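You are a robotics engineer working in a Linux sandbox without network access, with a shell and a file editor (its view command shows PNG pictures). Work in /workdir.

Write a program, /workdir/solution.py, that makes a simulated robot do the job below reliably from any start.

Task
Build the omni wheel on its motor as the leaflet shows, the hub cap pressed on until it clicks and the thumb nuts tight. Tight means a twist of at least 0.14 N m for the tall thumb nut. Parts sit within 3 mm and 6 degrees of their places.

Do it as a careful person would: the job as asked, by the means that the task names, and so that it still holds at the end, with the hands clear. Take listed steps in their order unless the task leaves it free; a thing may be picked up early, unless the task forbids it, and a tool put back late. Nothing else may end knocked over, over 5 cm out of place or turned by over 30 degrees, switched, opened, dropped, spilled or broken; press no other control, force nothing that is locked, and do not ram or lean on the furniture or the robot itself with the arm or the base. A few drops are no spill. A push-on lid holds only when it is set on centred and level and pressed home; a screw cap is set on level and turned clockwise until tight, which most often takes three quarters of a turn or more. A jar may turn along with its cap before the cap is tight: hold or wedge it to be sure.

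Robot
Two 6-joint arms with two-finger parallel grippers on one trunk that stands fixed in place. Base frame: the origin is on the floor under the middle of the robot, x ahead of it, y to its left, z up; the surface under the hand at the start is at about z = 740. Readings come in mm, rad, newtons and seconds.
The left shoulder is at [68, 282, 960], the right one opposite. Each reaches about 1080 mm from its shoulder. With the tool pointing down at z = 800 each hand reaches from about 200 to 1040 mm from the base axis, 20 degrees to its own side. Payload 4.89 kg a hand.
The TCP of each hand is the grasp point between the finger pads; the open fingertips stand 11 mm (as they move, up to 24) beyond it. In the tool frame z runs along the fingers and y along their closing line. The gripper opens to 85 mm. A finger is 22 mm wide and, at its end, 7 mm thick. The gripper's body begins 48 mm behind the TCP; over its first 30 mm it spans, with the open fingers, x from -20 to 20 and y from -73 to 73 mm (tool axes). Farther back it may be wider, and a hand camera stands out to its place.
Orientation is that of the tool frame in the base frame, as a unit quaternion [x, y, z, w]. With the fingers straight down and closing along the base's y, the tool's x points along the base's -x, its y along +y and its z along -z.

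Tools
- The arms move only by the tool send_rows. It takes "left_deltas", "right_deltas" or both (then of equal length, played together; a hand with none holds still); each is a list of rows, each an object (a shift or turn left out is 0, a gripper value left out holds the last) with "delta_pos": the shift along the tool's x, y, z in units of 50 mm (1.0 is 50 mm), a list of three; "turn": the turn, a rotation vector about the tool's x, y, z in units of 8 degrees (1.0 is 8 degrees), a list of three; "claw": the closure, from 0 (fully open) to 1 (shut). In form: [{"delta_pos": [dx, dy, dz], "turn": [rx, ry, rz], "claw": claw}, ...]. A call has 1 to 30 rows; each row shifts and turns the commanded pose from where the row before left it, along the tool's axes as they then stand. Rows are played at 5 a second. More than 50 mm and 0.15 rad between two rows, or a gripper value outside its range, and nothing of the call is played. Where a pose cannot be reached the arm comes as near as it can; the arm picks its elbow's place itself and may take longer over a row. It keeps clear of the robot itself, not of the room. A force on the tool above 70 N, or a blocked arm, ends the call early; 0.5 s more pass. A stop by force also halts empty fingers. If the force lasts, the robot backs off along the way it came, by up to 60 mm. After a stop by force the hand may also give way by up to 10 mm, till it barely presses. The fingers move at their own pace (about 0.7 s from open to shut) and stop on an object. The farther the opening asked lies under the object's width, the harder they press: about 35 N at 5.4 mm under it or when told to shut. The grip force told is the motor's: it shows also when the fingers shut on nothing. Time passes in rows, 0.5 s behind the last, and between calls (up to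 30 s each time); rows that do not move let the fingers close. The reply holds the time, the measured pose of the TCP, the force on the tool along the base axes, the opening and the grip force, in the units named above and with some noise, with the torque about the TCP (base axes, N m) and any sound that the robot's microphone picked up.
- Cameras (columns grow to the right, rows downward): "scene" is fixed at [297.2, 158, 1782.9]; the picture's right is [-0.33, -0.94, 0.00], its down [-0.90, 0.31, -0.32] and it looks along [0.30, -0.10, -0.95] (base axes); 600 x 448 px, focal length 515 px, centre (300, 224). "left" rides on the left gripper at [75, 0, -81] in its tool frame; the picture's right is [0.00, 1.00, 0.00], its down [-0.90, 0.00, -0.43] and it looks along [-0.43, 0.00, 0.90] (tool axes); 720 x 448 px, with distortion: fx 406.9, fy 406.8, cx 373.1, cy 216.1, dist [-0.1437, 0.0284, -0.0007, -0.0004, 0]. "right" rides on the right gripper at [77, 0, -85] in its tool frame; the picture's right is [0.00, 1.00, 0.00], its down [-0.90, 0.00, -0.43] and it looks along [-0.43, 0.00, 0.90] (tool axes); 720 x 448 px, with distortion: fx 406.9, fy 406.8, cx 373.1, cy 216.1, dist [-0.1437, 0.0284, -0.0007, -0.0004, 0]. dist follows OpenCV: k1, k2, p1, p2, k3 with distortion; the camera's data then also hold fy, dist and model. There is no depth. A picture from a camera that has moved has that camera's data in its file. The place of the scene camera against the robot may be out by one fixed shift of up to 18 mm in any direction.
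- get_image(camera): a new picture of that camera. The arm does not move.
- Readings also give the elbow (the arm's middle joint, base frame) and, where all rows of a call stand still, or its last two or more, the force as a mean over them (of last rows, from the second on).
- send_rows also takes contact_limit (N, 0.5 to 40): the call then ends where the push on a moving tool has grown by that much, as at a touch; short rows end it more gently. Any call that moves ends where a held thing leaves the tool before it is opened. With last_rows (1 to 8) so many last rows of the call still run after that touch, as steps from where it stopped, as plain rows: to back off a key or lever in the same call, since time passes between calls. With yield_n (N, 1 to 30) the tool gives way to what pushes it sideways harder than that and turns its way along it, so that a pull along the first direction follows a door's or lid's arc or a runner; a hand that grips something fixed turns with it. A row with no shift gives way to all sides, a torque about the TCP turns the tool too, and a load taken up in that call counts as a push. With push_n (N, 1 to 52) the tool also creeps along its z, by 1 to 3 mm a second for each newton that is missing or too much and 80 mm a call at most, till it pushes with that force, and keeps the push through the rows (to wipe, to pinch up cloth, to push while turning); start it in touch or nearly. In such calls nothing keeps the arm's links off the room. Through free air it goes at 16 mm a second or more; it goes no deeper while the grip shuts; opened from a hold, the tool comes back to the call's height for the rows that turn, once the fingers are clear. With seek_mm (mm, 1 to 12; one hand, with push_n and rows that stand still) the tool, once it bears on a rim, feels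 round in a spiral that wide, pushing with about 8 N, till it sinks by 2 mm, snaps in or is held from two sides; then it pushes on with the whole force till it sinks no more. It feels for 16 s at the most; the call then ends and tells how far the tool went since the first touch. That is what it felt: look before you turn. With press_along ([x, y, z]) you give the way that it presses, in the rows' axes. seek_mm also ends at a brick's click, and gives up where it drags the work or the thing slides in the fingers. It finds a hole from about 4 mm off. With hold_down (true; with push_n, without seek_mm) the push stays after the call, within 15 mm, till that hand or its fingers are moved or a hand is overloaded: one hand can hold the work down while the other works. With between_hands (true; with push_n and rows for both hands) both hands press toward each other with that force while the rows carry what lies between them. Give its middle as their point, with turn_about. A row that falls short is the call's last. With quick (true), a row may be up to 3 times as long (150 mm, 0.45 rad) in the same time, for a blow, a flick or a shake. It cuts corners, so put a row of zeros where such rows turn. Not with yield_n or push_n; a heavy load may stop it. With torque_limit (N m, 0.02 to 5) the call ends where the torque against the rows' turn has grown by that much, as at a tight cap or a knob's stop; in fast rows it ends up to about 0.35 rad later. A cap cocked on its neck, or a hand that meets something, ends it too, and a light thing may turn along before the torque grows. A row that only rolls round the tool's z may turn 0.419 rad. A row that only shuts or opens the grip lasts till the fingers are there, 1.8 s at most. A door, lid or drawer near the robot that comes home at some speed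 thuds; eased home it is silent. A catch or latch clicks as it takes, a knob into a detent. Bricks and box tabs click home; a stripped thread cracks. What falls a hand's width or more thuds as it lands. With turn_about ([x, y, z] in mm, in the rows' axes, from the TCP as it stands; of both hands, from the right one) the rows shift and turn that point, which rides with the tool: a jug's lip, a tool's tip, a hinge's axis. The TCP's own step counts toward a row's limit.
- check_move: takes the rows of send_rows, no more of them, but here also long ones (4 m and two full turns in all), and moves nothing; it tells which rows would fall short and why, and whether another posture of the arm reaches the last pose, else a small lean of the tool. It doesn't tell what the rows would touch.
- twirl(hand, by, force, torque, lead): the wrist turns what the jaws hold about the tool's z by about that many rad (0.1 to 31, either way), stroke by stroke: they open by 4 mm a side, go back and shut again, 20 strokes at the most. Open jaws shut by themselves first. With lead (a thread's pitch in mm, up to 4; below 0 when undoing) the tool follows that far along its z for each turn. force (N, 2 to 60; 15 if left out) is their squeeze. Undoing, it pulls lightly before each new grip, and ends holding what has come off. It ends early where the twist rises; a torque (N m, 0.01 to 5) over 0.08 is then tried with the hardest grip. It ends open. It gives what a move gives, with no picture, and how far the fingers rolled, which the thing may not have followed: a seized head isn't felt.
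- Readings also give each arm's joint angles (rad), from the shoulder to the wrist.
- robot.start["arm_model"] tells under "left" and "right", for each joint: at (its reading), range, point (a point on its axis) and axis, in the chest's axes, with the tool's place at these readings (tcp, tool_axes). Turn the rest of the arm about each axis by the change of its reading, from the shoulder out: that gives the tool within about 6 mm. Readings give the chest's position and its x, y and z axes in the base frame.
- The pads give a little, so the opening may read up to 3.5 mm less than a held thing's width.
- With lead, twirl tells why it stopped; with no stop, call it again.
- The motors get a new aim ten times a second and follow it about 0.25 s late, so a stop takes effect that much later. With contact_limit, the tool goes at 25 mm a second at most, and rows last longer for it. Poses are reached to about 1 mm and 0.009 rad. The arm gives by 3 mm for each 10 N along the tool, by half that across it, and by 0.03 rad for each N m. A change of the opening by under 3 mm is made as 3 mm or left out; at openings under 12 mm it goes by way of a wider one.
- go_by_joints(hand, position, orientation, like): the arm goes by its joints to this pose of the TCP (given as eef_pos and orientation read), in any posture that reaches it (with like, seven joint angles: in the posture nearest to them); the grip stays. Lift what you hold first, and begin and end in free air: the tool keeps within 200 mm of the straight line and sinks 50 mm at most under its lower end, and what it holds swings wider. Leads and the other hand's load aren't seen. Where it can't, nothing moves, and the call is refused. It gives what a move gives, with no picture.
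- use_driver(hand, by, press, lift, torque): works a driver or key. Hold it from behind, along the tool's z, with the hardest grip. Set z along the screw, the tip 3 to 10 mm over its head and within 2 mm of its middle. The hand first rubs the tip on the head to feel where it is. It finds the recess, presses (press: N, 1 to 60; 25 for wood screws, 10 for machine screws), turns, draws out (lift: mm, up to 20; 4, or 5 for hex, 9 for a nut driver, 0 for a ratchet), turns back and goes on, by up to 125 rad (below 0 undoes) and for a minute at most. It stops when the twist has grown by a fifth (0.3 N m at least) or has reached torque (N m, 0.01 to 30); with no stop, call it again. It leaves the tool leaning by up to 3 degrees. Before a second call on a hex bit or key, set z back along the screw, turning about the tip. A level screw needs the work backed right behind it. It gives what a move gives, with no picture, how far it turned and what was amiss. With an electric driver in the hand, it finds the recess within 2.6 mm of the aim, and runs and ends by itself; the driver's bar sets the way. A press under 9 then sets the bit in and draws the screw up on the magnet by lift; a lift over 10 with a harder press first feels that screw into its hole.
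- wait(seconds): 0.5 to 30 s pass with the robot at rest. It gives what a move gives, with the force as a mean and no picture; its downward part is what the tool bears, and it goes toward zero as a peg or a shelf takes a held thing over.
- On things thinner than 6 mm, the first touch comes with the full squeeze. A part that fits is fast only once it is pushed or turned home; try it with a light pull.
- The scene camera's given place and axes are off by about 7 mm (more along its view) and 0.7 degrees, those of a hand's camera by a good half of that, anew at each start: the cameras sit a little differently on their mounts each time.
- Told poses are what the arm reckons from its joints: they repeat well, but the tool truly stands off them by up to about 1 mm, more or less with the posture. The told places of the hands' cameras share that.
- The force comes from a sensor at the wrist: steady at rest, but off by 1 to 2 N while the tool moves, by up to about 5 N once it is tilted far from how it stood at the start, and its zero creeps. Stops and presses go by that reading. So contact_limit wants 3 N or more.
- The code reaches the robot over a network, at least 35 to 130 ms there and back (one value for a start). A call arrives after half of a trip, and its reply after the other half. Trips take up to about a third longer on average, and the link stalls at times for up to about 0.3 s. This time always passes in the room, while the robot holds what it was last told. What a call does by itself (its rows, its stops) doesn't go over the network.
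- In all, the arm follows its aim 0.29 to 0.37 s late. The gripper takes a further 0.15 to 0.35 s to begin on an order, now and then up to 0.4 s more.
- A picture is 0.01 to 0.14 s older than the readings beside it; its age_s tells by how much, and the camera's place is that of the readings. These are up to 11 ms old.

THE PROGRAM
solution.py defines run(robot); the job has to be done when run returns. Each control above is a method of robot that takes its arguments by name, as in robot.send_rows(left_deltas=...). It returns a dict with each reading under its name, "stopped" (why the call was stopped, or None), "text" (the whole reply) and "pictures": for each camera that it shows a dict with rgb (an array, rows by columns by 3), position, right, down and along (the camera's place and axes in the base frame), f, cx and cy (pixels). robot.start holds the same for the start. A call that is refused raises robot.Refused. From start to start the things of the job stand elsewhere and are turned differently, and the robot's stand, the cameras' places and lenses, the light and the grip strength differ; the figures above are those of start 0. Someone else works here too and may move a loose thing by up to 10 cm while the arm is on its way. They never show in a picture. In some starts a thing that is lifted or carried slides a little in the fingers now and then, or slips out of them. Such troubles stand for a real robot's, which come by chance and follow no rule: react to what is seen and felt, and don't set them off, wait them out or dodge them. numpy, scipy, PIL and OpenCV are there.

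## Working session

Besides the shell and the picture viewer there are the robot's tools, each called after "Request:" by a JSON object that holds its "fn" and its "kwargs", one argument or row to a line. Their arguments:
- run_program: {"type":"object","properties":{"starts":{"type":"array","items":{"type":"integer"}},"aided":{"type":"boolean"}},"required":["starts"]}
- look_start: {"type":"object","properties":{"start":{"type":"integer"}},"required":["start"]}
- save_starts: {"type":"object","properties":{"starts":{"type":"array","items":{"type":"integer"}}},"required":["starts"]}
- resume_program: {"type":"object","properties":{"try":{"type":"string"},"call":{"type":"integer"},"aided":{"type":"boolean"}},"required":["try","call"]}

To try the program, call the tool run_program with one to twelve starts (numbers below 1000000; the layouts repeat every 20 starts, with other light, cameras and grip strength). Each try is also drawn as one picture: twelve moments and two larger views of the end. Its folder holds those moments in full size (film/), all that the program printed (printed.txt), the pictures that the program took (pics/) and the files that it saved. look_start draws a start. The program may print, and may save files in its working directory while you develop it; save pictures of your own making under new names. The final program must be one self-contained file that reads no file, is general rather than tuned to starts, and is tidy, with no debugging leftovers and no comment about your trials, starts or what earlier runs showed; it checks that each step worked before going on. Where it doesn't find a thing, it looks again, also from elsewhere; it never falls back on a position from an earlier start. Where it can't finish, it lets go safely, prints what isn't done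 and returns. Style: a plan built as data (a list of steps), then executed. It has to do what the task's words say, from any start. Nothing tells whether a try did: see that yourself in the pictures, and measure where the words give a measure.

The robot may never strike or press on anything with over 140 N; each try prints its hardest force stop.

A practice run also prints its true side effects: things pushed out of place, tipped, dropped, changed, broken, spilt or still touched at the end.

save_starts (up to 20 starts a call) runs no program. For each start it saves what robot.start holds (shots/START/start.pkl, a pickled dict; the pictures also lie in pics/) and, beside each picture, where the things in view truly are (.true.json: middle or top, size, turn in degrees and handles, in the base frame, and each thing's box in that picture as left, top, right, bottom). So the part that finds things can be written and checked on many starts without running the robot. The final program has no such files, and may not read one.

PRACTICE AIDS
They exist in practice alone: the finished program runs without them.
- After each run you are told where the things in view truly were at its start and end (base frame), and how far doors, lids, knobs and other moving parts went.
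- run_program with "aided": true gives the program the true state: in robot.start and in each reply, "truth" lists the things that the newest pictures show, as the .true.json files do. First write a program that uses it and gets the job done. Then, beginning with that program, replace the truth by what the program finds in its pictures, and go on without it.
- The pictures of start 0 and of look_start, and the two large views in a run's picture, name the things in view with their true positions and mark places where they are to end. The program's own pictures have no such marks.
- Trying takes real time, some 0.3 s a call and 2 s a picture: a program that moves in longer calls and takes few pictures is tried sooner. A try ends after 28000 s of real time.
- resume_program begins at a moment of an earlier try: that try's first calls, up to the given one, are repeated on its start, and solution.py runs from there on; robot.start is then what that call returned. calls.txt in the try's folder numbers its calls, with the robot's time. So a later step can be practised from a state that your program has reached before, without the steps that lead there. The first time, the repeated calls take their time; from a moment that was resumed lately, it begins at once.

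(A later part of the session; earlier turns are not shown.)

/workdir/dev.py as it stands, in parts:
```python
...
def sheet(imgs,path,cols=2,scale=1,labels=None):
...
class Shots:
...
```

```bash
cd /workdir && cat src/50_arm.py src/60_cell.py src/70_skills.py
```

```text
# ---------------------------------------------------------------- the arms

DOWN = turn(Y, 180)
LENS = shift(76, 0, -83) @ turn(Z, 90) @ turn(X, -25.5)
OPEN = 85.0


class Trouble(Exception):
    """A try at a step went wrong; the step is begun anew from what can be seen."""


def pointing_down(point, yaw, pitch=0.0):
    """A tool frame with its camera behind the heading yaw, and the fingers swung ahead by pitch."""
    return upright(*point, yaw) @ turn(Y, -pitch) @ DOWN


def tool_yaw(frame):
    return wrap(heading(frame[:3, 1]) - 90)


def raised(frame, rise):
    return shift(z=rise) @ frame


def between(start, goal, share):
    """A tool frame part of the way; it rolls through yaw 0, so that the wrist stays in its range."""
    yaws = tool_yaw(start), tool_yaw(goal)
    first, last = turn(Z, -yaws[0]) @ start, turn(Z, -yaws[1]) @ goal
    frame = turn(Z, np.interp(share, (0, 1), yaws)) @ nudge(first, share * gap(first, last))
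    frame[:3, 3] = start[:3, 3] + share * (goal[:3, 3] - start[:3, 3])
    return frame


def row_between(start, goal):
    local = gap(np.eye(4), inverse(start) @ goal)
    return {"delta_pos": (local[:3] / 50).tolist(), "turn": (np.degrees(local[3:]) / 8).tolist()}


class Arm:
    def __init__(self, robot, readings, name):
        self.robot, self.readings, self.name = robot, readings, name
        self.base = np.add(readings["chest position"], readings["arm_model"][name]["point"][0])
        self.side = np.sign(self.base[1])
        self.bias, self.mount, self.motor = np.zeros(3), np.eye(4), None
        self.aim = self.frame
        self.parked = False

    @property
    def frame(self):
        frame = shift(*(self.readings[self.name + "_eef_pos"] + self.bias))
        frame[:3, :3] = Rotation.from_quat(self.readings[self.name + "_orientation"]).as_matrix()
        return frame

    @property
    def width(self):
        return self.readings[self.name + "_width"]

    @property
    def force(self):
        return np.array(self.readings[self.name + "_ft_force"], float)

    def azimuth(self, point):
        return heading(np.subtract(point[:2], self.base[:2]))

    def spare(self, frame):
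        """How much farther the arm could stretch at this tool frame; below 0 it is out of reach."""
        wrist = frame[:3, 3] - 242 * frame[:3, 2] - self.base
        outward = np.sqrt(max(wrist[0] ** 2 + wrist[1] ** 2 - 127 ** 2, 1.0))
        upward = -frame[2, 2]
        ahead = frame[:2, 2] @ unit(wrist[:2])
        link = 100 * unit(np.array([upward, ahead]))
        stretch = np.hypot(outward - link[0], wrist[2] - link[1])
        roll = abs(wrap(tool_yaw(frame) - self.azimuth(wrist + self.base)))
        return min(815 - stretch, stretch - 170, 150 - roll, 150 - abs(tool_yaw(frame)))

    def call(self, control, **arguments):
        reply = getattr(self.robot, control)(**arguments)
        self.readings.update(reply)
        if reply["stopped"]:
            self.aim = self.frame
        return reply["stopped"]

    def send(self, rows, **options):
        """Plays rows; gives why they were stopped, if they were."""
        for first in range(0, len(rows), 30):
            stopped = self.call("send_rows", **{self.name + "_deltas": rows[first:first + 30]}, **options)
            if stopped:
                return stopped
        return None

    def follow(self, goals, pace, rest=0, **options):
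        rows, length = [], 0.0
        for goal in goals:
            start = self.aim
            distance = np.linalg.norm(goal[:3, 3] - start[:3, 3])
            swing = abs(tool_yaw(goal) - tool_yaw(start)) + np.degrees(np.linalg.norm(goal[:3, 2] - start[:3, 2]))
            count = max(1, int(np.ceil(max(distance / pace, swing / 7.5) - 1e-6)))
            way = [between(start, goal, share) for share in np.linspace(0, 1, count + 1)]
            rows += [row_between(a, b) for a, b in zip(way, way[1:])]
            self.aim, length = goal, length + distance
        stopped = self.send(rows + [{}] * rest, **options)
        miss = gap(self.aim, self.frame)
        if np.linalg.norm(miss[:3]) > 6:
            self.aim = self.frame
        elif length > 40 and not options:
            self.aim = nudge(self.aim, 0.5 * miss)
        return stopped

    def move(self, *goals, pace=42.0, rest=1):
        """Goes through these tool frames in free air."""
        self.parked = False
        stopped = self.follow(goals, pace, rest)
        if stopped:
            raise Trouble(stopped)
        if np.linalg.norm(gap(self.frame, goals[-1])[:3]) > 6:
            raise Trouble(f"the {self.name} arm fell short")

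    def feel(self, goal, limit, pace=3.0):
        """Goes slowly to the goal; true if something pushed back with limit newtons first."""
        stopped = self.follow([goal], pace, contact_limit=limit)
        if stopped and "as much as was asked" not in stopped:
            raise Trouble(stopped)
        return bool(stopped)

    def settle(self, goal, tolerance, tries=8):
        """Nudges the tool until it reads within tolerance (mm along the goal's axes) of the goal."""
        for _ in range(tries):
            miss = gap(self.frame, goal)
            if (np.abs(miss[:3] @ goal[:3, :3]) <= tolerance).all() and np.linalg.norm(miss[3:]) < 0.008:
                return
            self.move(nudge(self.aim, 0.8 * miss))

    def grip(self, width):
        self.send([{"claw": float(np.clip(1 - width / OPEN, 0, 1))}])

    def look(self):
        data = self.robot.get_image(camera=self.name)["pictures"][self.name]
        return Picture(data, self.frame, self.width, self.mount)

    def viewpoint(self, point, yaw, distance, slant=25.5):
        """A tool frame in reach whose camera looks at the point, as near to the wish as can be."""
        outward = self.azimuth(point)
        for way, pitch in [(yaw, slant)] + [(outward, pitch) for pitch in range(int(slant), 60, 4)]:
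            frame = pointing_down((0, 0, 0), way, pitch - 25.5)
            frame[:3, 3] = point - carry(frame @ LENS, distance * Z)
            if self.spare(frame) > 5:
                return frame
        raise Trouble(f"the {self.name} hand cannot look there")


# ---------------------------------------------------------------- the work cell

FREE = (20, 20, 20, 5, 5, 10)
LEVEL = (20, 20, 20, 0.1, 0.1, 10)
WIDE = (12, 10, 8, 6, 4, 3, 2, 2, 2)


def best_fit(pictures, shape, guesses, slack, reaches=(8, 6, 4, 3, 2, 2, 2), keep=3):
    """The best borne-out frame near any of the guesses, with its agreement."""
    if len(guesses) > keep:
        guesses = [fit(pictures, shape, guess, slack, reaches[:3]) for guess in guesses]
        guesses = sorted(guesses, key=lambda guess: -agreement(pictures, shape, guess))[:keep]
    frames = [fit(pictures, shape, guess, slack, reaches) for guess in guesses]
    return max(((frame, agreement(pictures, shape, frame)) for frame in frames), key=lambda entry: entry[1])


class Cell:
    def __init__(self, robot):
        self.robot = robot
        readings = dict(robot.start)
        self.arms = [Arm(robot, readings, name) for name in ("left", "right")]
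        self.motor, self.overview = None, None
        self.laid = {}
        self.seated = {GREEN: {}, WHITE: {}, BLUE: {}}

    def scene(self, fresh=False):
        """The fixed camera's view of the table with both arms out of the way."""
        if fresh or self.overview is None:
            for arm in self.arms:
                self.park(arm)
            self.overview = Picture(self.robot.get_image(camera="scene")["pictures"]["scene"])
        return self.overview

    def travel(self, arm, goal, hang=25.0):
        """Up, across and down to the goal; hang is how far hand and load reach below the TCP."""
        for other in self.arms:
            if other is not arm:
                self.park(other)
        start = arm.aim
        floor = TABLE + 55
        if self.motor is None or self.passes(start, goal, self.motor, 110 + 2 * hang):
            floor = TABLE + 150
        height = max(floor + hang, min(start[2, 3], goal[2, 3]))
        way = []
        for end in (start, goal):
            top = raised(end, max(0.0, height - end[2, 3]))
            while arm.spare(top) < 4 and apart(top, end) < 120:
                top = shift(*polar(-5, arm.azimuth(top[:3, 3]))) @ top
            way.append(top)
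        arm.move(*way, goal)

    @staticmethod
    def passes(start, goal, thing, distance):
        return min(apart(between(start, goal, share), thing) for share in np.linspace(0, 1, 20)) < distance

    def park(self, arm):
        if not arm.parked:
            goal = pointing_down((400, 560 * arm.side, TABLE + 280), 0)
            top = raised(arm.aim, max(0.0, TABLE + 200 - arm.aim[2, 3]))
            while arm.spare(top) < 4 and apart(top, arm.aim) < 120:
                top = shift(*polar(-5, arm.azimuth(top[:3, 3]))) @ top
            arm.move(top, goal, pace=49)
            arm.parked = True

    def view(self, arm, point, yaw, distance, slant=25.5):
        self.travel(arm, arm.viewpoint(np.asarray(point, float), yaw, distance, slant))
        return arm.look()

    def nearest_arm(self, point):
        return min(self.arms, key=lambda arm: apart(arm.base, point))


def motor_in(picture, window):
    for guesses in spot_motor(picture, window):
        frame, share = best_fit([picture], MOTOR, guesses, LEVEL, WIDE)
        frame = fit([picture], MOTOR, frame, FREE)
        if agreement([picture], MOTOR, frame) > 0.6:
            return frame
    return None


def hand_eye(pictures, seen):
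    """The camera's offset from its told place, and the motor's frame, from several sightings."""
    local = [inverse(picture.frame) @ frame for picture, frame in zip(pictures, seen)]
    noise = np.array([0.25, 0.25, 0.3, 0.004, 0.004, 0.002])

    def unpack(values):
        return nudge(np.eye(4), values[:6]), upright(*values[6:])

    def misses(values):
        mount, motor = unpack(values)
        gaps = [gap(picture.told @ mount @ frame, motor) / noise for picture, frame in zip(pictures, local)]
        return np.r_[np.ravel(gaps), (values[8] - TABLE) / 0.3, values[:3] / 15, values[3:6] / 0.03]

    first = np.r_[np.zeros(6), seen[0][:3, 3], heading(seen[0][:3, 0])]
    return unpack(optimize.least_squares(misses, first, loss="soft_l1", x_scale="jac").x)


def reading_bias(pictures):
    """The level offset between the told camera places and the told tool places."""
    rows = np.concatenate([np.c_[picture.tool[:3, :3], np.eye(3)[:, :2]] for picture in pictures])
    offsets = np.concatenate([picture.told[:3, 3] - picture.tool[:3, 3] for picture in pictures])
    return np.r_[np.linalg.lstsq(rows, offsets, rcond=None)[0][3:], 0.0]


def calibrate(cell, arm):
    """Learns how the hand's camera sits, and where the motor stands, by looking at it from all round."""
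    if cell.motor is None:
        hints = [guesses[0] for guesses in spot_motor(cell.scene(), WORK_AREA)]
    else:
        hints = [cell.motor]
    for hint in hints:
        first = cell.view(arm, hint[:3, 3] + 45 * Z, 0, 310, 20)
        motor = motor_in(first, window_about(hint[:3, 3], 200))
        if motor is not None:
            break
    else:
        raise Trouble("the motor is not to be seen")
    pictures, seen = [first], [motor]
    for yaw, slant, distance in ((-85, 25, 235), (0, 42, 245), (85, 25, 235), (40, 12, 225)):
        picture = cell.view(arm, motor[:3, 3] + 45 * Z, -arm.side * yaw, distance, slant)
        frame = motor_in(picture, window_about(motor[:3, 3], 90))
        if frame is None:
            raise Trouble("the motor was lost from sight")
        pictures.append(picture)
        seen.append(frame @ turn(Z, 90 * np.round(wrap(heading(motor[:3, 0]) - heading(frame[:3, 0])) / 90)))
    arm.mount, motor = hand_eye(pictures, seen)
    for picture in pictures:
        picture.frame = picture.told @ arm.mount
    angle = max(range(-60, 60, 2), key=lambda angle: agreement(pictures[1:], ROTOR, motor @ turn(Z, angle), 2.0))
    arm.motor = fit(pictures, ROTOR, motor @ turn(Z, angle), (0.02, 0.02, 0.02, 0.01, 0.01, 3), (3, 2, 2))
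    bias = reading_bias(pictures)
    arm.bias, arm.aim = arm.bias + bias, shift(*bias) @ arm.aim
    cell.motor = arm.motor
    note(arm.name, "mount", arm.mount, "motor", motor, "rotor", arm.motor, "bias", bias, [agreement([p], MOTOR, motor) for p in pictures])


# ---------------------------------------------------------------- discs

def choose_grasp(arm, grasps):
    """The grasp in reach that needs the least roll away from straight out."""
    grasps = [grasp for grasp in grasps if arm.spare(grasp) > 1]
    if not grasps:
        raise Trouble(f"out of the {arm.name} arm's reach")
    return min(grasps, key=lambda grasp: abs(tool_yaw(grasp) - arm.azimuth(grasp[:3, 3])) + 30 * lean(grasp @ DOWN))


def take(cell, arm, grasp, width, opening, above=42.0):
    """Comes down on the grasp and shuts the fingers on a thing of that width."""
    arm.grip(opening)
    cell.travel(arm, raised(grasp, above))
    if arm.feel(raised(grasp, 5), 6, pace=5):
        raise Trouble("the fingers met something on their way down")
    arm.settle(raised(grasp, 5), 0.7)
    arm.feel(nudge(arm.aim, gap(raised(grasp, 5), grasp)), 6, pace=1.5)
    note("at grasp", gap(arm.frame, grasp)[:3], arm.force)
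    if abs(arm.frame[2, 3] - grasp[2, 3]) > 2:
        raise Trouble("the fingers met something on their way down")
    arm.grip(0)
    note("gripped", arm.width, arm.readings[arm.name + "_grasp_force"], arm.force)
    if not width - 4 < arm.width < width + 1.5:
        raise Trouble("the fingers did not get hold of it")
    return arm.frame


def disc_in(disc, picture, window):
    for guesses in spot_disc(disc, picture, window):
        frame, share = best_fit([picture], disc.shape, guesses, FREE)
        if share > 0.6:
            return frame
    return None


def fit_disc(cell, disc):
    hint = spot_disc(disc, cell.scene(), WORK_AREA)[0][0]
    arm = cell.nearest_arm(hint)
    picture = cell.view(arm, hint[:3, 3] + disc.face * Z, arm.azimuth(hint[:3, 3]), 230)
    frame = disc_in(disc, picture, window_about(hint[:3, 3], 180))
    note(disc.name, frame, agreement([picture], disc.shape, frame))
    height = disc.face + 1.0 + fingertip(2 * BOSS_RADIUS)
    frame = fit([picture], disc.shape, upright(*frame[:2, 3], arm.motor[2, 3], heading(frame[:3, 0])), (5, 5, .1, .05, .05, 3))
    grasp = choose_grasp(arm, [frame @ pointing_down((0, 0, height), yaw, pitch)
                               for yaw in range(0, 360, 60) for pitch in (0, 3, 6)])
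    held = inverse(take(cell, arm, grasp, 2 * BOSS_RADIUS, 50)) @ frame
    arm.move(raised(arm.aim, 15), pace=8)
    seat = min((arm.motor @ upright(0, 0, disc.level, angle) for angle in STUD_ANGLES),
               key=lambda seat: abs(tool_yaw(seat @ inverse(held)) - arm.azimuth(seat[:3, 3])))
    clear = SHAFT_TOP - disc.level
    cell.travel(arm, raised(seat, clear + 10) @ inverse(held), hang=height)
    picture = arm.look()
    frame = fit([picture], disc.shape, picture.tool @ held, FREE, WIDE)
    note("held was", held, "is", inverse(picture.tool) @ frame, agreement([picture], disc.shape, frame))
    held = inverse(picture.tool) @ frame
    goal = seat @ inverse(held)
    arm.move(raised(goal, clear + 2))
    arm.settle(raised(goal, clear + 2), (0.4, 0.4, 0.8))
    note("settled", gap(arm.frame, raised(goal, clear + 2)), arm.force)
    for drop in (4, 4, 4, 4, 4, 60):
        left = arm.frame[2, 3] - goal[2, 3]
        hit = arm.feel(raised(arm.aim, -min(drop, left + 1)), 12, pace=2)
        note("down", gap(arm.frame, goal)[:3], arm.force, arm.readings[arm.name + "_ft_torque"], hit)
        if hit or left < drop:
            break
    arm.look()
    arm.grip(42)
    arm.move(raised(arm.aim, clear + 20), pace=15)
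    arm.grip(OPEN)
    picture = cell.view(arm, seat[:3, 3] + disc.face * Z, 0, 220)
    frame = fit([picture], disc.shape.behind([]), seat, FREE, WIDE)
    note("laid", inverse(seat) @ frame, agreement([picture], disc.shape, frame))
    cell.laid[disc] = inverse(arm.motor) @ frame


# ---------------------------------------------------------------- rollers

def lay_roller(cell, disc, pocket):
    hints = [g[0] for g in spot_rollers(cell.scene(), WORK_AREA) if apart(g[0], cell.motor) > 110 and all(apart(g[0], u) > 5 for u in cell.used)]
    side = 1 if disc is GREEN else -1
    hint = max(hints, key=lambda hint: side * hint[1, 3] - 3000 * (hint[0, 3] > 850))
    cell.used.append(hint)
    arm = cell.nearest_arm(hint)
    arm.grip(OPEN)
    yaw = arm.azimuth(hint[:3, 3]) + wrap(heading(hint[:3, 2]) + 90 - arm.azimuth(hint[:3, 3]), 180)
    picture = cell.view(arm, hint[:3, 3], yaw, 190)
    guesses = min(spot_rollers(picture, window_about(hint[:3, 3], 130)), key=lambda g: apart(g[0], hint))
    frame, share = best_fit([picture], ROLLER, guesses, (9, 9, 9, 0.5, 0.5, 15))
    note("roller", frame[:3, 3], heading(frame[:3, 2]), share)
    frame = fit([picture], ROLLER, lying(*frame[:2, 3], arm.motor[2, 3] + RACK_HEIGHT, heading(frame[:3, 2])), (3, 3, .05, .1, .1, 5))
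    height = AXLE_RADIUS + 0.4 + fingertip(2 * ROLLER_HALF)
    grasp = choose_grasp(arm, [pointing_down(frame[:3, 3] + height * Z, heading(frame[:3, 2]) + side) for side in (-90, 90)])
    held = inverse(take(cell, arm, grasp, 2 * ROLLER_HALF, 48)) @ frame
    arm.move(raised(arm.aim, 15), pace=8)
    seat = arm.motor @ cell.laid[disc] @ disc.seat(pocket)
    place = choose_grasp(arm, [pointing_down(seat[:3, 3] + height * Z, heading(seat[:3, 2]) + side) for side in (-90, 90)])
    cell.travel(arm, raised(place, 20), hang=40)
    picture = arm.look()
    frame = fit([picture], ROLLER, picture.tool @ held, (3, 3, 3, 0.5, 0.5, 2))
    note("held was", held[:3, 3], "is", (inverse(picture.tool) @ frame)[:3, 3], (inverse(picture.tool) @ frame)[:3, 2], agreement([picture], ROLLER, frame))
    held = inverse(picture.tool) @ frame
    base = arm.motor @ cell.laid[disc]
    screens = [Screen(ROLLER, disc.seat(i)) for i in cell.seated[disc]] + [Screen(ROLLER, inverse(base) @ frame)]
    base = fit([picture], disc.shape.behind(screens), base, (2, 2, 0.5, 0.1, 0.1, 1))
    note("disc now", inverse(arm.motor @ cell.laid[disc]) @ base, agreement([picture], disc.shape.behind(screens), base))
    seat = base @ disc.seat(pocket)
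    goal = turn(Z, wrap(heading(seat[:3, 2]) - heading((place @ held)[:3, 2]), 180)) @ place
    goal[:3, 3] = seat[:3, 3] - goal[:3, :3] @ held[:3, 3]
    over = raised(goal, NOTCH_SINK + AXLE_RADIUS + 1.5)
    arm.move(over, pace=8)
    arm.settle(over, (0.5, 0.3, 0.7))
    note("settled", gap(arm.frame, over)[:3] @ over[:3, :3])
    hit = arm.feel(raised(arm.aim, goal[2, 3] - arm.frame[2, 3]), 4, pace=1)
    note("down", gap(arm.frame, goal)[:3] @ over[:3, :3], arm.force, hit)
    arm.grip(45)
    arm.move(raised(arm.aim, 12), pace=6)
    arm.grip(OPEN)
    arm.move(raised(arm.aim, 40))
    picture = arm.look()
    frame = fit([picture], ROLLER, seat, (3, 3, 3, 3, 3, 3))
    note("seated", (inverse(base @ disc.seat(pocket)) @ frame), agreement([picture], ROLLER, frame))
    cell.seated[disc][pocket] = True
```

```bash
cd /workdir && cat debug.py main_t.py main_x.py mk.sh mkres.py dev.py t6.py
```

```text
import pickle, time, traceback
np.set_printoptions(precision=2,suppress=True,linewidth=220)
DBG={'robot':None,'n':0,'shots':[], 't0':time.time()}
def note(*a):
    out=[]
    for v in a:
        if isinstance(v,np.ndarray) and v.shape==(4,4): v=np.r_[v[:3,3],Rotation.from_matrix(v[:3,:3]).as_euler('xyz',degrees=True)]
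        elif isinstance(v,(list,tuple)) and len(v) and all(isinstance(x,(float,np.floating)) for x in v): v=np.array(v)
        elif isinstance(v,(float,np.floating)): v=round(float(v),2)
        out.append(v)
    print(f"[c{DBG['n']} p{len(DBG['shots'])-1}]",*out)
class Spy:
    def __init__(s,r): s.r=r; s.start=r.start; s.Refused=r.Refused
    def __getattr__(s,name):
        f=getattr(s.r,name)
        def g(**k):
            DBG['n']+=1; rep=f(**k)
            if name!='get_image':
                snd=[l for l in rep['text'].split('\n') if not re.match(r'(time|left_|right_|chest|left joints|right joints)',l)]
                if snd: note('   >>',name,' | '.join(snd)[:330].replace('the force on the tool changed by as much as was asked; the commanded pose now lies on the row\'s line, as far along as the tool got','touch'))
            return rep
        return g
_Pinit=Picture.__init__
def _init(self,data,tool=None,width=None,mount=np.eye(4)):
    _Pinit(self,data,tool,width,mount)
    d=dict(data); d['rgb']=cv2.imencode('.png',np.asarray(data['rgb']))[1]
    DBG['shots'].append((d,tool,width,mount,DBG['n']))
Picture.__init__=_init
def dump(cell=None):
    pickle.dump(DBG['shots'],open('shots.pkl','wb'))
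    print('real time',round(time.time()-DBG['t0']),'cpu',round(time.process_time()))

def checkpoint(cell,tag):
    st={'arms':[{k:v for k,v in a.__dict__.items() if k not in('robot','readings')} for a in cell.arms],
        'readings':{k:v for k,v in cell.arms[0].readings.items() if k!='pictures'},
        'cell':{k:v for k,v in cell.__dict__.items() if k not in('robot','arms','overview')}}
    def enc(v):
        if isinstance(v,dict): return {(('@'+k.tag) if hasattr(k,'tag') else k):enc(x) for k,x in v.items()}
        return v
    DBG.setdefault('ck',{})[DBG['n']]=pickle.dumps(enc(st)); note('== checkpoint',tag,DBG['n'])
    pickle.dump(DBG['ck'],open('ck.pkl','wb'))
for _n,_v in list(globals().items()):
    if type(_v).__name__ in('Disc','Kind'): _v.tag=_n
def restore(robot,blob,n):
    import base64
    def dec(v):
        if isinstance(v,dict): return {(globals()[k[1:]] if isinstance(k,str) and k[:1]=='@' else k):dec(x) for k,x in v.items()}
        return v
    st=dec(pickle.loads(base64.b64decode(blob)))
    spy=Spy(robot); spy.start=dict(st['readings']); spy.start.update({k:v for k,v in robot.start.items() if k!='pictures'})
    cell=Cell(spy); cell.__dict__.update(st['cell'])
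    for a,d in zip(cell.arms,st['arms']): a.__dict__.update(d)
    DBG['n']=n
    return cell
def run(robot):
    cell = Cell(Spy(robot)); cell.used=[]
    try:
        for arm in cell.arms: cell.park(arm)
        for arm in cell.arms[::-1]: calibrate(cell, arm)
        checkpoint(cell,'cal')
        for disc in (GREEN,WHITE,BLUE):
            fit_disc(cell, disc); checkpoint(cell,disc.name)
            if disc is not BLUE:
                for i in range(6): lay_roller(cell, disc, i); checkpoint(cell,i)
    except Exception: print(traceback.format_exc())
    dump()
def exp_cap(cell):
    arm=cell.arms[1]
    fr=upright(775.1,-324.6,740)
    h=2.5+fingertip(2*CAP_RADIUS)
    grasp=pointing_down(fr[:3,3]+h*Z,arm.azimuth(fr[:3,3]))
    held=inverse(take(cell,arm,grasp,2*CAP_RADIUS,40))@fr
    arm.move(raised(arm.aim,15),pace=8)
    top=arm.motor[:3,3]+SHAFT_TOP*Z
    place=pointing_down(top+h*Z,0)
    cell.travel(arm,raised(place,12),hang=30)
    pic=arm.look()
    fr=fit([pic],CAP,pic.tool@held,(3,3,.1,.5,.5,1)); note('held',held[:3,3],(inverse(pic.tool)@fr)[:3,3],agreement([pic],CAP,fr))
    held=inverse(pic.tool)@fr
    goal=place.copy(); goal[:3,3]=top-goal[:3,:3]@held[:3,3]
    arm.move(raised(goal,2),pace=8); arm.settle(raised(goal,2),(.4,.4,.8))
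    hit=arm.feel(raised(arm.aim,-14),6,pace=1); note('touch',hit,gap(goal,arm.frame)[:3],arm.force)
    hit=arm.feel(raised(arm.aim,-14),22,pace=1); note('press',hit,gap(goal,arm.frame)[:3],arm.force)
    arm.grip(40); arm.move(raised(arm.aim,40),pace=10); arm.grip(85)
    for yaw,sl in ((0,45),):
        pic=cell.view(arm,top,yaw,200,sl)
        fr=fit([pic],CAP,upright(*top[:2],top[2]-8),(1,1,5,.5,.5,1)); note('cap at',inverse(arm.motor)@fr,agreement([pic],CAP,fr))
def see_nut(cell,arm,xy):
    p=np.r_[xy,750]
    pic=cell.view(arm,p,arm.azimuth(p),200)
    c=min(spot_nuts(pic,window_about(p,100)),key=lambda c:apart(c,p))
    fr,sh=best_fit([pic],NUT,[lying(*c,750,y) for y in range(0,360,15)],(9,9,.3,3,3,15)); note('nut',fr[:3,3],heading(fr[:3,2]),fr[2,2],sh)
    return fr
def nut_grasp(fr,tilt,high):
    hd=heading(fr[:3,2]); head=carry(fr,(NUT_HALF-HEAD_HEIGHT/2)*Z)
    g=pointing_down((0,0,0),hd,-tilt) if high else pointing_down((0,0,0),hd+180,tilt)
    tip=fingertip(2*HEAD_RADIUS); t=np.radians(tilt)
    # fingertip's lower corner 1.5 over the table
    beyond=(head[2]-TABLE-1.5-11*np.sin(t))/np.cos(t)
    g[:3,3]=head-g[:3,2]*(tip-beyond)
    return g
def run(robot):
    cell=restore(robot,BLOB,NCALL)
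    try:
        exp_cap(cell); checkpoint(cell,'cap')
        arm=cell.arms[1]
        for xy in ((842,-300),(422,-114),(503,-305)): fr=see_nut(cell,arm,xy)
        opts=[(nut_grasp(fr,35,high),high) for high in (True,False)]
        note([(arm.spare(g),tool_yaw(g)) for g,h in opts])
        grasp,high=max(opts,key=lambda o:arm.spare(o[0]))
        held=inverse(take(cell,arm,grasp,2*HEAD_RADIUS,36))@fr
        arm.move(raised(arm.aim,15),pace=8)
        pic=arm.look()
        f2=fit([pic],NUT,pic.tool@held,(3,3,3,5,5,5)); note('held',held,inverse(pic.tool)@f2,agreement([pic],NUT,f2))
        held=inverse(pic.tool)@f2
        top=carry(arm.motor,polar(STUD_RING,240,STUD_TOP))
        cands=[upright(*top,yaw)@shift(z=NUT_HALF)@inverse(held) for yaw in range(0,360,10)]
        goal=min([c for c in cands if arm.spare(c)>10],key=lambda c:abs(wrap(heading(c[:3,2])-70)))
        note('goal',goal,tool_yaw(goal))
        arm.move(raised(arm.aim,100))
        cell.travel(arm,raised(goal,12),hang=50)
        pic=arm.look()
        f2=fit([pic],NUT,pic.tool@held,(3,3,3,5,5,5)); note('held',held,inverse(pic.tool)@f2,agreement([pic],NUT,f2))
        arm.move(raised(goal,2),pace=8); arm.settle(raised(goal,2),(.4,.4,.4))
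        hit=arm.feel(raised(arm.aim,-14),4,pace=1); note('touch',hit,gap(goal,arm.frame)[:3],arm.force)
        pic=arm.look()
        checkpoint(cell,'on stud')
        arm.grip(36)
        pic=arm.look()
        arm.move(arm.aim@shift(z=-40),pace=10); arm.grip(85)
        pic=arm.look()
        f2=fit([pic],NUT,upright(*top)@shift(z=NUT_HALF-2),(3,3,3,5,5,5)); note('nut',inverse(upright(*top))@f2,agreement([pic],NUT,f2))
        pic=cell.view(arm,top,30,200,25)
        f2=fit([pic],NUT,f2,(3,3,3,5,5,5)); note('nut',inverse(upright(*top))@f2,agreement([pic],NUT,f2))
        if agreement([pic],NUT,f2)>0.6:
            grasp=pointing_down(f2[:3,3]+(NUT_HALF-6+fingertip(21.3))*Z,60)
            take(cell,arm,grasp,21.3,32)
            for i in range(3):
                r=arm.robot.twirl(hand='right',by=31,force=15,torque=0.2,lead=1.0); arm.readings.update(r); note('twirl',r['stopped'],gap(grasp,arm.frame)[:3],arm.force,arm.width,arm.readings['right_ft_torque'])
                arm.look()
                if r['stopped']: break
            arm.aim=arm.frame
            arm.follow([raised(arm.aim,40)],10); arm.aim=arm.frame; arm.grip(85)
            pic=cell.view(arm,top,30,200,40)
    except Exception: print(traceback.format_exc())
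    dump()
cd /workdir; cat src/*.py debug.py ${1:-main_t.py} > solution.py; python3 -c "import ast;ast.parse(open('solution.py').read())"; date
import sys,glob,pickle,base64,os
run,n,main=sys.argv[1],int(sys.argv[2]),sys.argv[3]
d=[x for x in sorted(glob.glob('/workdir/runs/*')) if os.path.basename(x).startswith(run)][0]
ck=pickle.load(open(d+'/ck.pkl','rb'))
open('/workdir/tmp/main_r.py','w').write('BLOB=%r\nNCALL=%d\n'%(base64.b64encode(ck[n]),n)+open(main).read())
os.system('sh /workdir/mk.sh tmp/main_r.py'); print(os.path.basename(d),n)
import glob,pickle,json,sys,time
for _f in sorted(glob.glob('/workdir/src/*.py')): exec(compile(open(_f).read(),_f,'exec'))
from PIL import Image, ImageDraw
np.set_printoptions(precision=2,suppress=True,linewidth=200)
def sheet(imgs,path,cols=2,scale=1,labels=None):
    ims=[Image.fromarray(np.ascontiguousarray(np.clip(a,0,255).astype(np.uint8))) for a in imgs]
    if scale!=1: ims=[i.resize((int(i.width*scale),int(i.height*scale)),Image.LANCZOS) for i in ims]
    w=max(i.width for i in ims);h=max(i.height for i in ims)
    out=Image.new('RGB',(w*cols,h*((len(ims)+cols-1)//cols)))
    for k,i in enumerate(ims):
        if labels: ImageDraw.Draw(i).text((3,3),str(labels[k]),fill=(255,0,255))
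        out.paste(i,((k%cols)*w,(k//cols)*h))
    out.save(path)
def overlay(pic,items,size=600,pad=15,box=None):
    uv=[];col=[]
    for shape,frame in items:
        P,_,off,st=measure_edges(pic,shape,frame,2.5)
        uv.append(pic.project(P)); col.append((np.abs(off)<1)&(st>2.5))
    uv=np.concatenate(uv); col=np.concatenate(col)
    if box is None:
        if len(uv)==0: return np.zeros((size,size,3),np.uint8)
        lo,hi=uv.min(0)-pad,uv.max(0)+pad; c=(lo+hi)/2; s=size/max(hi-lo)
    else: c=np.array(box[:2],float); s=size/box[2]
    M=np.array([[-s,0,size/2+s*c[0]],[0,-s,size/2+s*c[1]]])
    im=np.clip(cv2.warpAffine(pic.rgb,M,(size,size),flags=cv2.INTER_CUBIC),0,255).astype(np.uint8)
    for q,ok in zip(uv@M[:,:2].T+M[:,2],col):
        cv2.circle(im,(int(q[0]*16),int(q[1]*16)),18,(0,255,255) if ok else (255,0,255),-1,cv2.LINE_AA,4)
    return im
def show(T): return np.r_[T[:3,3],Rotation.from_matrix(T[:3,:3]).as_euler('xyz',degrees=True)]
def oldpic(s,w=85,mount=np.eye(4)):
    if 'tcp' not in s: return Picture(s)
    T=np.eye(4);T[:3,:3]=s['R'];T[:3,3]=s['tcp']; return Picture(s,T,s.get('width',w),mount)
def truth(s):
    seen={}
    for c in ['scene','left','right']:
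        for t in json.load(open(f'/workdir/shots/{s}/pics/000_{c}.true.json'))['things']: seen[(t['name'],tuple(t['centre']))]=t
    return list(seen.values())
def startpics(s):
    d=pickle.load(open(f'/workdir/shots/{s}/start.pkl','rb')); out={}
    for c,p in d['pictures'].items():
        if c=='scene': out[c]=Picture(p)
        else:
            T=np.eye(4);T[:3,:3]=Rotation.from_quat(d[c+'_orientation']).as_matrix();T[:3,3]=d[c+'_eef_pos']; out[c]=Picture(p,T,85)
    return out
def note(*a): print(*[show(v) if isinstance(v,np.ndarray) and v.shape==(4,4) else v for v in a])
class Shots:
    def __init__(s,run):
        import os
        d='/workdir/runs/'+run if os.path.isdir('/workdir/runs/'+run) else [x for x in sorted(glob.glob('/workdir/runs/*')) if os.path.basename(x).startswith(run)][0]
        s.S=pickle.load(open(d+'/shots.pkl','rb'))
    def __len__(s): return len(s.S)
    def __getitem__(s,i):
        d,tool,w,m,n=s.S[i]; d=dict(d); d['rgb']=cv2.imdecode(d['rgb'],1); return Picture(d,tool,w,m)
exec(open('dev.py').read())
def nutfit(p,c,reach=12):
    res=sorted([slide(p,NUT,lying(*c,750,y)@turn(Y,-2.7),reach) for y in range(0,360,12)],key=lambda e:-e[0])
    out=[]
    for m,f in res[:4]:
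        f=fit([p],NUT,f,(3,3,.3,1,1,8),(3,2,2,2)); out.append((slide(p,NUT,f,0)[0],agreement([p],NUT,f),f,m))
    return sorted(out,key=lambda e:-e[0])
if __name__=='__main__':
  S=Shots('010')
  for i,t in ((2,(842,-300,162)),(3,(422,-114,79)),(4,(503,-305,113))):
    p=S[i]; t0=time.time(); c=min(spot_nuts(p,window_about(np.array(t[:2]),100)),key=lambda c:apart(c,t[:2]))
    print(t,c)
    for m,a,f,m0 in nutfit(p,c): print('   %.2f %.2f %.2f'%(m0,m,a),f[:3,3],round(heading(f[:3,2]),1),round(f[2,2],3))
    print(time.time()-t0)
  ims=[];lab=[]
  for s in range(1,11):
    S=Shots(f'011_start{s}')
    for i in (11,12,13,14):
        p=S[i]
        for k,c in enumerate(spot_nuts(p,WORK_AREA)):
            m,a,f,m0=nutfit(p,c)[0]
            print(s,i,k,c,'%.2f %.2f'%(m,a),f[:2,3],round(heading(f[:3,2])))
            ims.append(overlay(p,[(NUT,f)],130,pad=8)); lab.append(f'{s} {i} {k} {m:.2f} {a:.2f}')
  sheet(ims,'tmp/a.png',14,labels=lab)
```

View /workdir/start0/pics/000_scene.png

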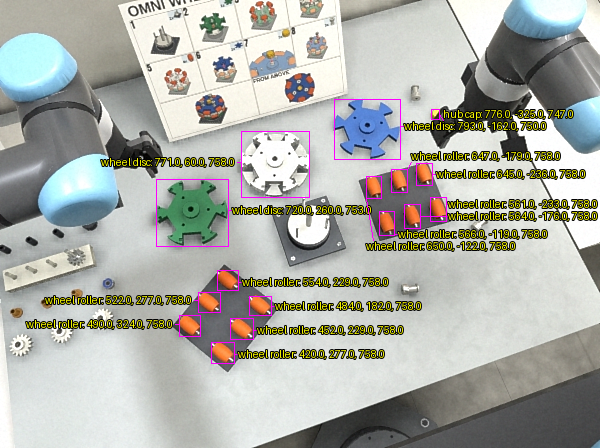

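```bash
cd /workdir && ls runs runs/010_start0 runs/010_start0/film | head -80; cat runs/010_start0/printed.txt | cut -c1-330; python3 - <<'E'
import pickle
d=pickle.load(open('shots/0/start.pkl','rb'))
print(d['arm_model'])
print(d['text'][:1500])
E
```

```text
runs:
002_start0
003_start0
004_start0
005_start0
006_start0
007_start0
008_start0
009_start0
010_start0
011_start1
011_start10
011_start2
011_start3
011_start4
011_start5
011_start6
011_start7
011_start8
011_start9
012_start0

runs/010_start0:
calls.txt
ck.pkl
film
film.png
pics
printed.txt
shots.pkl
solution.py

runs/010_start0/film:
00_552s.png
01_552s.png
02_583s.png
03_583s.png
04_616s.png
05_616s.png
06_712s.png
07_712s.png
08_774s.png
09_774s.png
10_815s.png
11_815s.png
[c351 p-1] at grasp [-0.41 -0.17 -0.36] [-0.1 -1.7  0.4]
[c352 p-1] gripped 23.7 34.9 [ 0.5 -1.6  0.6]
[c355 p0] held [ 0.32 -0.01 27.  ] [ 0.33 -0.15 27.02] 0.88
[c362 p0]    >> send_rows stopped in row 14 (right hand): touch
[c362 p0] touch True [-0.09  0.2  -6.4 ] [ 0.1 -1.1  1.5]
[c363 p0]    >> send_rows heard: snap | stopped in row 14 (right hand): touch
[c363 p0] press True [-0.29 -0.1  -8.2 ] [ 0.3 -1.   1.2]
[c368 p1] cap at [ -0.71   0.11 112.16   0.04  -0.2    0.09] 0.95
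[c368 p1] == checkpoint cap 368
[c370 p2] nut [ 839.24 -299.26  749.98] 160.66 -0.01 0.63
[c372 p3] nut [ 417.59 -112.05  749.94] 82.89 0.12 0.66
[c374 p4] nut [ 499.45 -306.09  749.91] 111.78 0.02 0.66
[c374 p4] [(np.float64(38.22038063885532), np.float64(111.77961936114468)), (np.float64(46.94282959561269), np.float64(-68.22038063885535))]
[c378 p4] at grasp [-0.24  0.34 -0.51] [ 0.  -0.9  1.7]
[c379 p4] gripped 20.7 35.0 [ 0.3 -0.8  1.7]
[c381 p5] held [ -7.93   0.02  27.86 180.   -54.06  -0.15] [  -8.74    0.13   28.91 -178.97  -54.04   -0.14] 0.87
[c381 p5] goal [580.48  -6.75 889.48 178.44 -54.03  71.18] -110.08
[c384 p6] held [  -8.74    0.13   28.91 -178.97  -54.04   -0.14] [ -12.31    0.68   31.46 -178.96  -56.5    -0.22] 0.74
[c388 p6]    >> send_rows stopped in row 6 (right hand): touch
[c388 p6] touch True [ 0.44  0.22 -2.48] [-2.   0.9  1.1]
[c389 p7] == checkpoint on stud 389
[c394 p9] nut [ 0.81  0.44 10.68 -1.84  1.42 -0.02] 0.72
[c396 p10] nut [ 0.85  0.47 12.05 -0.41  0.74 -0.01] 0.77
[c400 p10] at grasp [ 0.46 -0.17 -0.45] [-0.1 -0.5  0.8]
[c401 p10] gripped 20.7 35.1 [ 0.3 -0.9  0.5]
[c402 p10]    >> twirl fingers rolled: 18.85 | strokes: 7
[c402 p10] twirl None [-0.76 -0.73 -0.45] [-0.1 -1.2  0. ] 31.3 [0.18 0.   0.  ]
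[c404 p11]    >> twirl fingers rolled: 15.708 | strokes: 6
[c404 p11] twirl None [-0.66 -0.43 -1.05] [ 0.1 -0.7  0.6] 31.3 [0.11 0.01 0.02]
[c406 p12]    >> twirl fingers rolled: 3.159 | strokes: 4 | stopped: the twist at the wrist rose to the torque asked for
[c406 p12] twirl the twist at the wrist rose to the torque asked for [-0.46 -0.53 -1.55] [ 0.1 -1.3  0.2] 31.5 [0.18 0.02 0.  ]
real time 687 cpu 2
{'left': {'at': [-0.05969, 0.32812, 0.0, 1.45142, 1.77954, 1.5708, -0.05952], 'range': [[-2.96706, 2.96706], [-1.65806, 1.95477], [0.0, 0.0], [0.03491, 2.86234], [-1.15192, 4.76475], [-2.96706, 2.96706], [-3.05433, 3.05433]], 'point': [[60.0, 420.0, 0.0], [68.2, 282.2, 0.0], [68.2, 282.2, 0.0], [197.1, 421.2, 402.3], [579.9, 444.0, 321.1], [587.5, 317.3, 321.1], [687.3, 323.2, 221.1]], 'axis': [[0.0, 0.0, -1.0], [-0.0596, 0.9982, 0.0], [0.0, 0.0, 0.0], [-0.0596, 0.9982, 0.0], [0.0596, -0.9982, 0.0], [0.9982, 0.0596, -0.0001], [0.0001, 0.0001, 1.0]], 'slides': [False, False, False, False, False, False, False], 'tcp': [687.3, 323.2, 79.0], 'tool_axes': [[-1.0, -0.0002, 0.0001], [-0.0002, 1.0, -0.0001], [-0.0001, -0.0001, -1.0]]}, 'right': {'at': [0.11764, 0.17872, 0.0, 1.65859, 1.83696, 1.5708, 0.11764], 'range': [[-2.96706, 2.96706], [-1.65806, 1.95477], [0.0, 0.0], [0.03491, 2.86234], [-1.15192, 4.76475], [-2.96706, 2.96706], [-3.05433, 3.05433]], 'point': [[60.0, -420.0, 0.0], [43.8, -283.0, 0.0], [43.8, -283.0, 0.0], [134.2, -404.2, 418.2], [509.8, -359.8, 315.0], [494.9, -233.7, 315.0], [594.2, -222.0, 215.0]], 'axis': [[0.0, 0.0, 1.0], [-0.1173, 0.9931, 0.0], [0.0, 0.0, 0.0], [-0.1173, 0.9931, 0.0], [0.1173, -0.9931, 0.0], [-0.9931, -0.1173, 0.0003], [-0.0003, -0.0001, -1.0]], 'slides': [False, False, False, False, False, False, False], 'tcp': [594.1, -222.0, 73.0],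 'tool_axes': [[-1.0, 0.0, 0.0003], [0.0, 1.0, -0.0001], [-0.0003, -0.0001, -1.0]]}}
time: 0.0
left_eef_pos: [687.1, 323.3, 1039.2]
left_orientation: [0.0, 1.0, 0.0, 0.0]
left_ft_force: [0.0, 0.0, 0.0]
left_ft_torque: [0.0, 0.0, 0.0]
left_width: 85.1
left_grasp_force: 0.1
left_joint angles: [-0.059, 0.328, 0.0, 1.452, 1.78, 1.571, -0.059]
left_elbow: [197.0, 421.1, 1362.0]
right_eef_pos: [594.2, -222.0, 1033.0]
right_orientation: [0.0, 1.0, 0.0, 0.0]
right_ft_force: [0.0, 0.0, 0.0]
right_ft_torque: [0.0, 0.0, 0.0]
right_width: 85.1
right_grasp_force: 0.0
right_joint angles: [0.117, 0.178, 0.0, 1.658, 1.836, 1.571, 0.117]
right_elbow: [134.0, -404.1, 1378.0]
chest position: [-0.0, -0.1, 960.0]
chest axes: [[1.0, 0.0, 0.0], [0.0, 1.0, 0.0], [0.0, 0.0, 1.0]]
```

View /workdir/runs/010_start0/film.png

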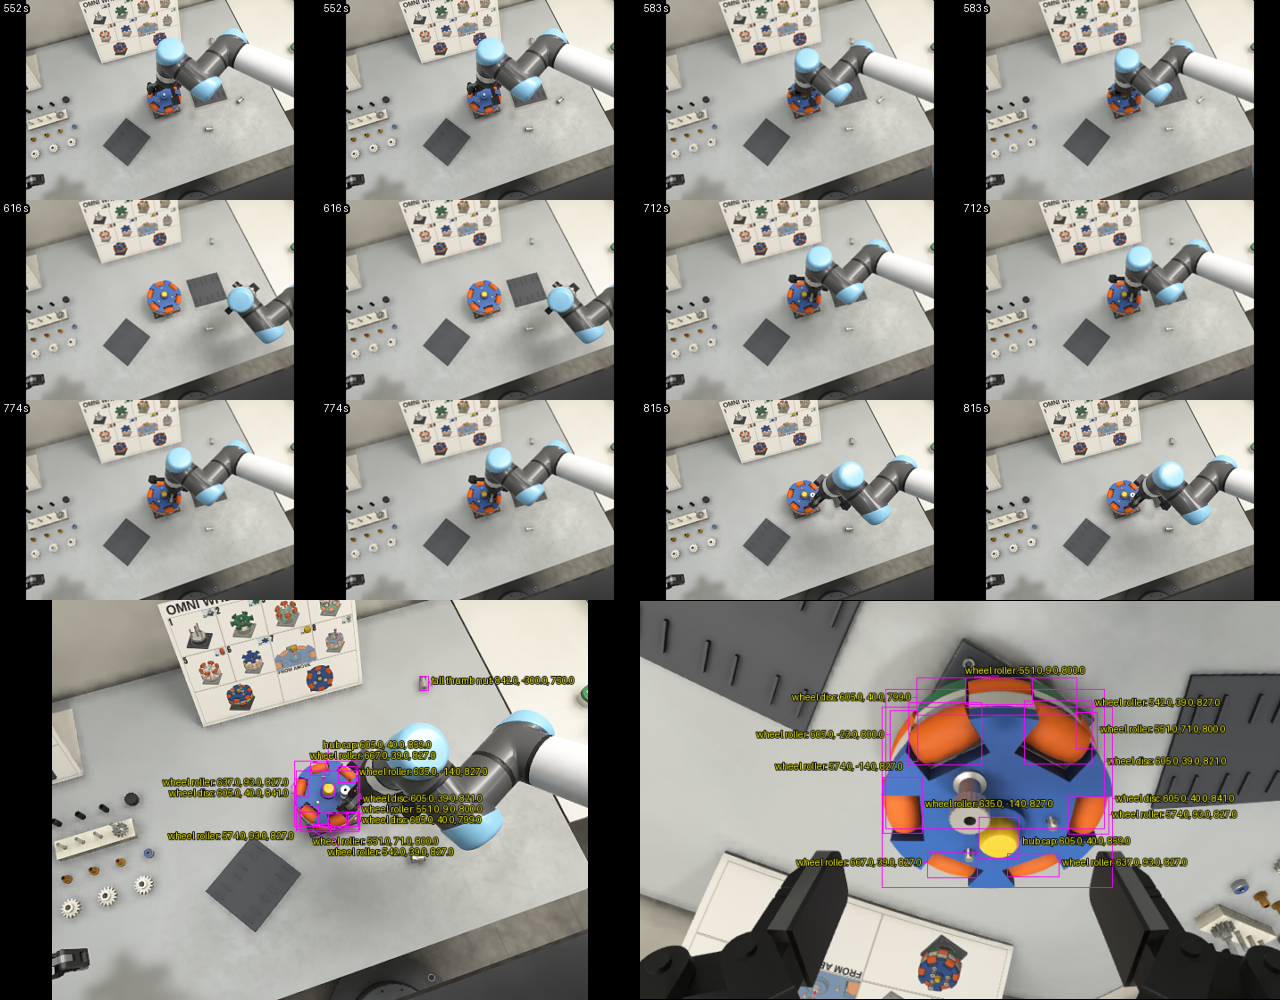

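```bash
cd /workdir && cat > tmp/s1.py <<'E'
exec(open('dev.py').read())
S=Shots('010')
sheet([S[i].rgb for i in (0,1,5,6,7,9,10,14)],'tmp/a.png',2)
E
python3 tmp/s1.py; cat runs/008_start0/printed.txt | cut -c1-220 | sed -n 1,75p
```

```text
[c13 p5] right mount [ 0.39  1.12 -1.94 -0.15  0.43 -0.07] motor [604.77  40.51 739.88   0.     0.    -0.07] rotor [604.77  40.52 739.88  -0.     0.    -0.09] bias [-0.09  0.87  0.  ] [0.98 0.98 0.8  0.97 0.96]
[c24 p10] left mount [  1.02   2.35 -13.75   0.34  -0.23   0.32] motor [604.29  39.96 740.     0.     0.    -0.03] rotor [604.29  39.97 739.99  -0.     0.    -0.02] bias [-0.83  0.06  0.  ] [0.98 0.92 0.85 0.95 0.96]
[c24 p10] == checkpoint cal 24
[c26 p11] green disc [719.96 260.11 740.02   0.01  -0.06  16.01] 0.99
[c30 p11] at grasp [ 0.08  0.35 -0.07] [ 0.4 -0.1  0.5]
[c31 p11] gripped 36.1 34.1 [ 0.  -0.9  1.1]
[c34 p12] held was [ -0.33   0.18  41.19 179.98   0.12 179.99] is [  0.24   0.29  41.5  179.98   0.12 179.93] 0.96
[c35 p12] settled [-0.25  0.21 -0.51 -0.01 -0.    0.  ] [-0.1  0.  -1.3]
[c36 p12] down [  0.15   0.31 -72.71] [ 0.3 -0.3 -1.5] [0.03 0.04 0.03] False
[c37 p12] down [  0.15   0.11 -68.61] [-0.1 -0.1 -1.7] [0.04 0.02 0.01] False
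[c38 p12] down [  0.05   0.21 -64.31] [-0.5  0.1 -1.5] [ 0.01 -0.04  0.04] False
[c39 p12] down [ -0.15   0.01 -60.51] [ 0.1  0.1 -1.6] [0.04 0.01 0.02] False
[c40 p12] down [  0.05   0.11 -56.11] [ 0.  -0.6 -1.3] [0.12 0.04 0.01] False
[c41 p12] down [ 0.05 -0.39 -0.21] [0.2 0.4 2.3] [-0.09  0.07  0.01] False
[c47 p14] laid [ 0.28 -0.14  0.43  0.04 -0.02 -0.14] 0.88
[c47 p14] == checkpoint green disc 47
[c50 p15] roller [489.29 323.9  757.74] -146.08 0.96
[c54 p15] at grasp [ 0.41  0.36 -0.36] [-0.1 -0.1 -0.2]
[c55 p15] gripped 38.0 34.6 [ 0.  -0.1  0.6]
[c58 p16] held was [ 0.04  0.67 26.6 ] is [-0.72  0.09 27.54] [ 0. -1.  0.] 0.94
[c58 p16] disc now [-0.08  0.46  0.01  0.02 -0.01  0.01] 0.85
[c60 p16] settled [ 0.03 -0.29  0.18]
[c61 p16] down [ 0.04 -0.51 -0.12] [ 0.6 -0.1 -0.4] False
[c66 p17] seated [ 0.53 -0.47  0.04 -0.09  0.45 -0.  ] 0.93
[c66 p17] == checkpoint 0 66
[c69 p18] roller [419.58 276.55 757.81] -146.25 0.95
[c73 p18] at grasp [0.22 0.29 0.04] [ 0.5 -0.4  0. ]
[c74 p18] gripped 38.0 34.3 [ 0.4 -0.4  0.1]
[c77 p19] held was [ 0.13  0.45 26.  ] is [ 0.06  0.03 26.31] [-0. -1.  0.] 0.94
[c77 p19] disc now [-0.09  0.09  0.17 -0.02  0.    0.05] 0.67
[c86 p19] settled [ 0.79 -0.29 -0.02]
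[c87 p19] down [-0.11  0.01 -0.02] [ 0.6 -0.1  0.5] False
[c92 p20] seated [ 0.08  0.06 -0.11 -0.08 -0.09  0.  ] 0.98
[c92 p20] == checkpoint 1 92
[c95 p21] roller [521.24 276.53 758.11] -146.18 0.96
[c99 p21] at grasp [-0.16  0.26 -0.36] [0.7 0.1 0.2]
[c100 p21] gripped 38.0 34.5 [0.5 0.  0.3]
[c103 p22] held was [ 0.19  0.02 26.61] is [ 0.59 -0.13 26.66] [-0. -1.  0.] 0.97
[c103 p22] disc now [-0.41  0.09  0.08 -0.02 -0.02 -0.05] 0.74
[c104 p22] settled [-0.13  0.16  0.27]
[c105 p22]    >> send_rows stopped in row 8 (left hand): touch
[c105 p22] down [0.51 0.25 0.27] [-0.1 -0.3  1. ] True
[c110 p23] seated [ 0.5  -0.03 -0.09 -0.21 -0.03  0.01] 0.98
[c110 p23] == checkpoint 2 110
[c113 p24] roller [451.66 229.19 757.77] -146.26 0.96
[c117 p24] at grasp [-0.7  -0.65 -0.26] [ 0.2 -0.3  0.6]
[c118 p24] gripped 38.0 34.5 [-0.2 -0.3  3.6]
[c121 p25] held was [-0.07 -1.1  26.4 ] is [-0.16 -0.01 27.17] [ 0. -1. -0.] 0.99
[c121 p25] disc now [-0.26  0.14 -0.01  0.01 -0.02  0.06] 0.72
[c122 p25] settled [ 0.41 -0.19  0.47]
[c123 p25] down [ 0.41 -0.19 -0.43] [ 0.4 -0.4  0.8] False
[c128 p26] seated [ 0.5   0.11 -0.24 -0.73  0.66  0.  ] 0.97
[c128 p26] == checkpoint 3 128
[c131 p27] roller [553.44 229.13 757.41] -145.95 0.94
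[c135 p27] at grasp [-0.31  0.01 -0.07] [ 0.6 -0.6  0.6]
[c136 p27] gripped 38.0 34.8 [ 0.4 -0.8  1. ]
[c139 p28] held was [ 0.15 -0.12 26.31] is [ 0.25  0.08 26.84] [-0. -1.  0.] 0.99
[c139 p28] disc now [-0.04  0.25  0.02 -0.01 -0.02  0.04] 0.81
[c140 p28] settled [-0.14 -0.25 -0.65]
[c141 p28] down [-0.04 -0.05  0.55] [ 0.3 -0.1 -0.1] False
[c146 p29] seated [ 0.84 -1.    0.11  0.17  0.42  0.  ] 0.9
[c146 p29] == checkpoint 4 146
[c149 p30] roller [483.9  181.75 756.79] -145.87 0.96
[c153 p30] at grasp [-0.25 -0.35  0.23] [0.6 0.  0.3]
[c154 p30] gripped 38.0 34.7 [ 0.6 -0.2  0.1]
[c157 p31] held was [-0.18 -0.36 26.01] is [-0.41 -0.01 26.98] [ 0.01 -1.   -0.  ] 0.99
[c157 p31] disc now [-0.15  0.2  -0.09  0.   -0.01  0.05] 0.8
[c158 p31] settled [-0.12  0.26  0.18]
[c159 p31] down [-0.14 -0.19 -0.42] [ 0.4 -0.6  0.4] False
[c164 p32] seated [ 0.83 -0.26  0.24 -0.27 -0.39  0.  ] 0.81
[c164 p32] == checkpoint 5 164
[c166 p33] white disc [770.59  60.12 740.09  -0.03  -0.    40.12] 1.0
[c170 p33] at grasp [-0.57  0.16 -0.86] [ 0.6 -0.5  0.3]
[c171 p33] gripped 36.1 35.2 [ 0.4 -0.4  0.5]
[c174 p34] held was [   0.51    0.1    52.08 -179.93    0.09  120.18] is [  0.37   0.38  52.42 179.96   0.26 120.15] 0.99
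```

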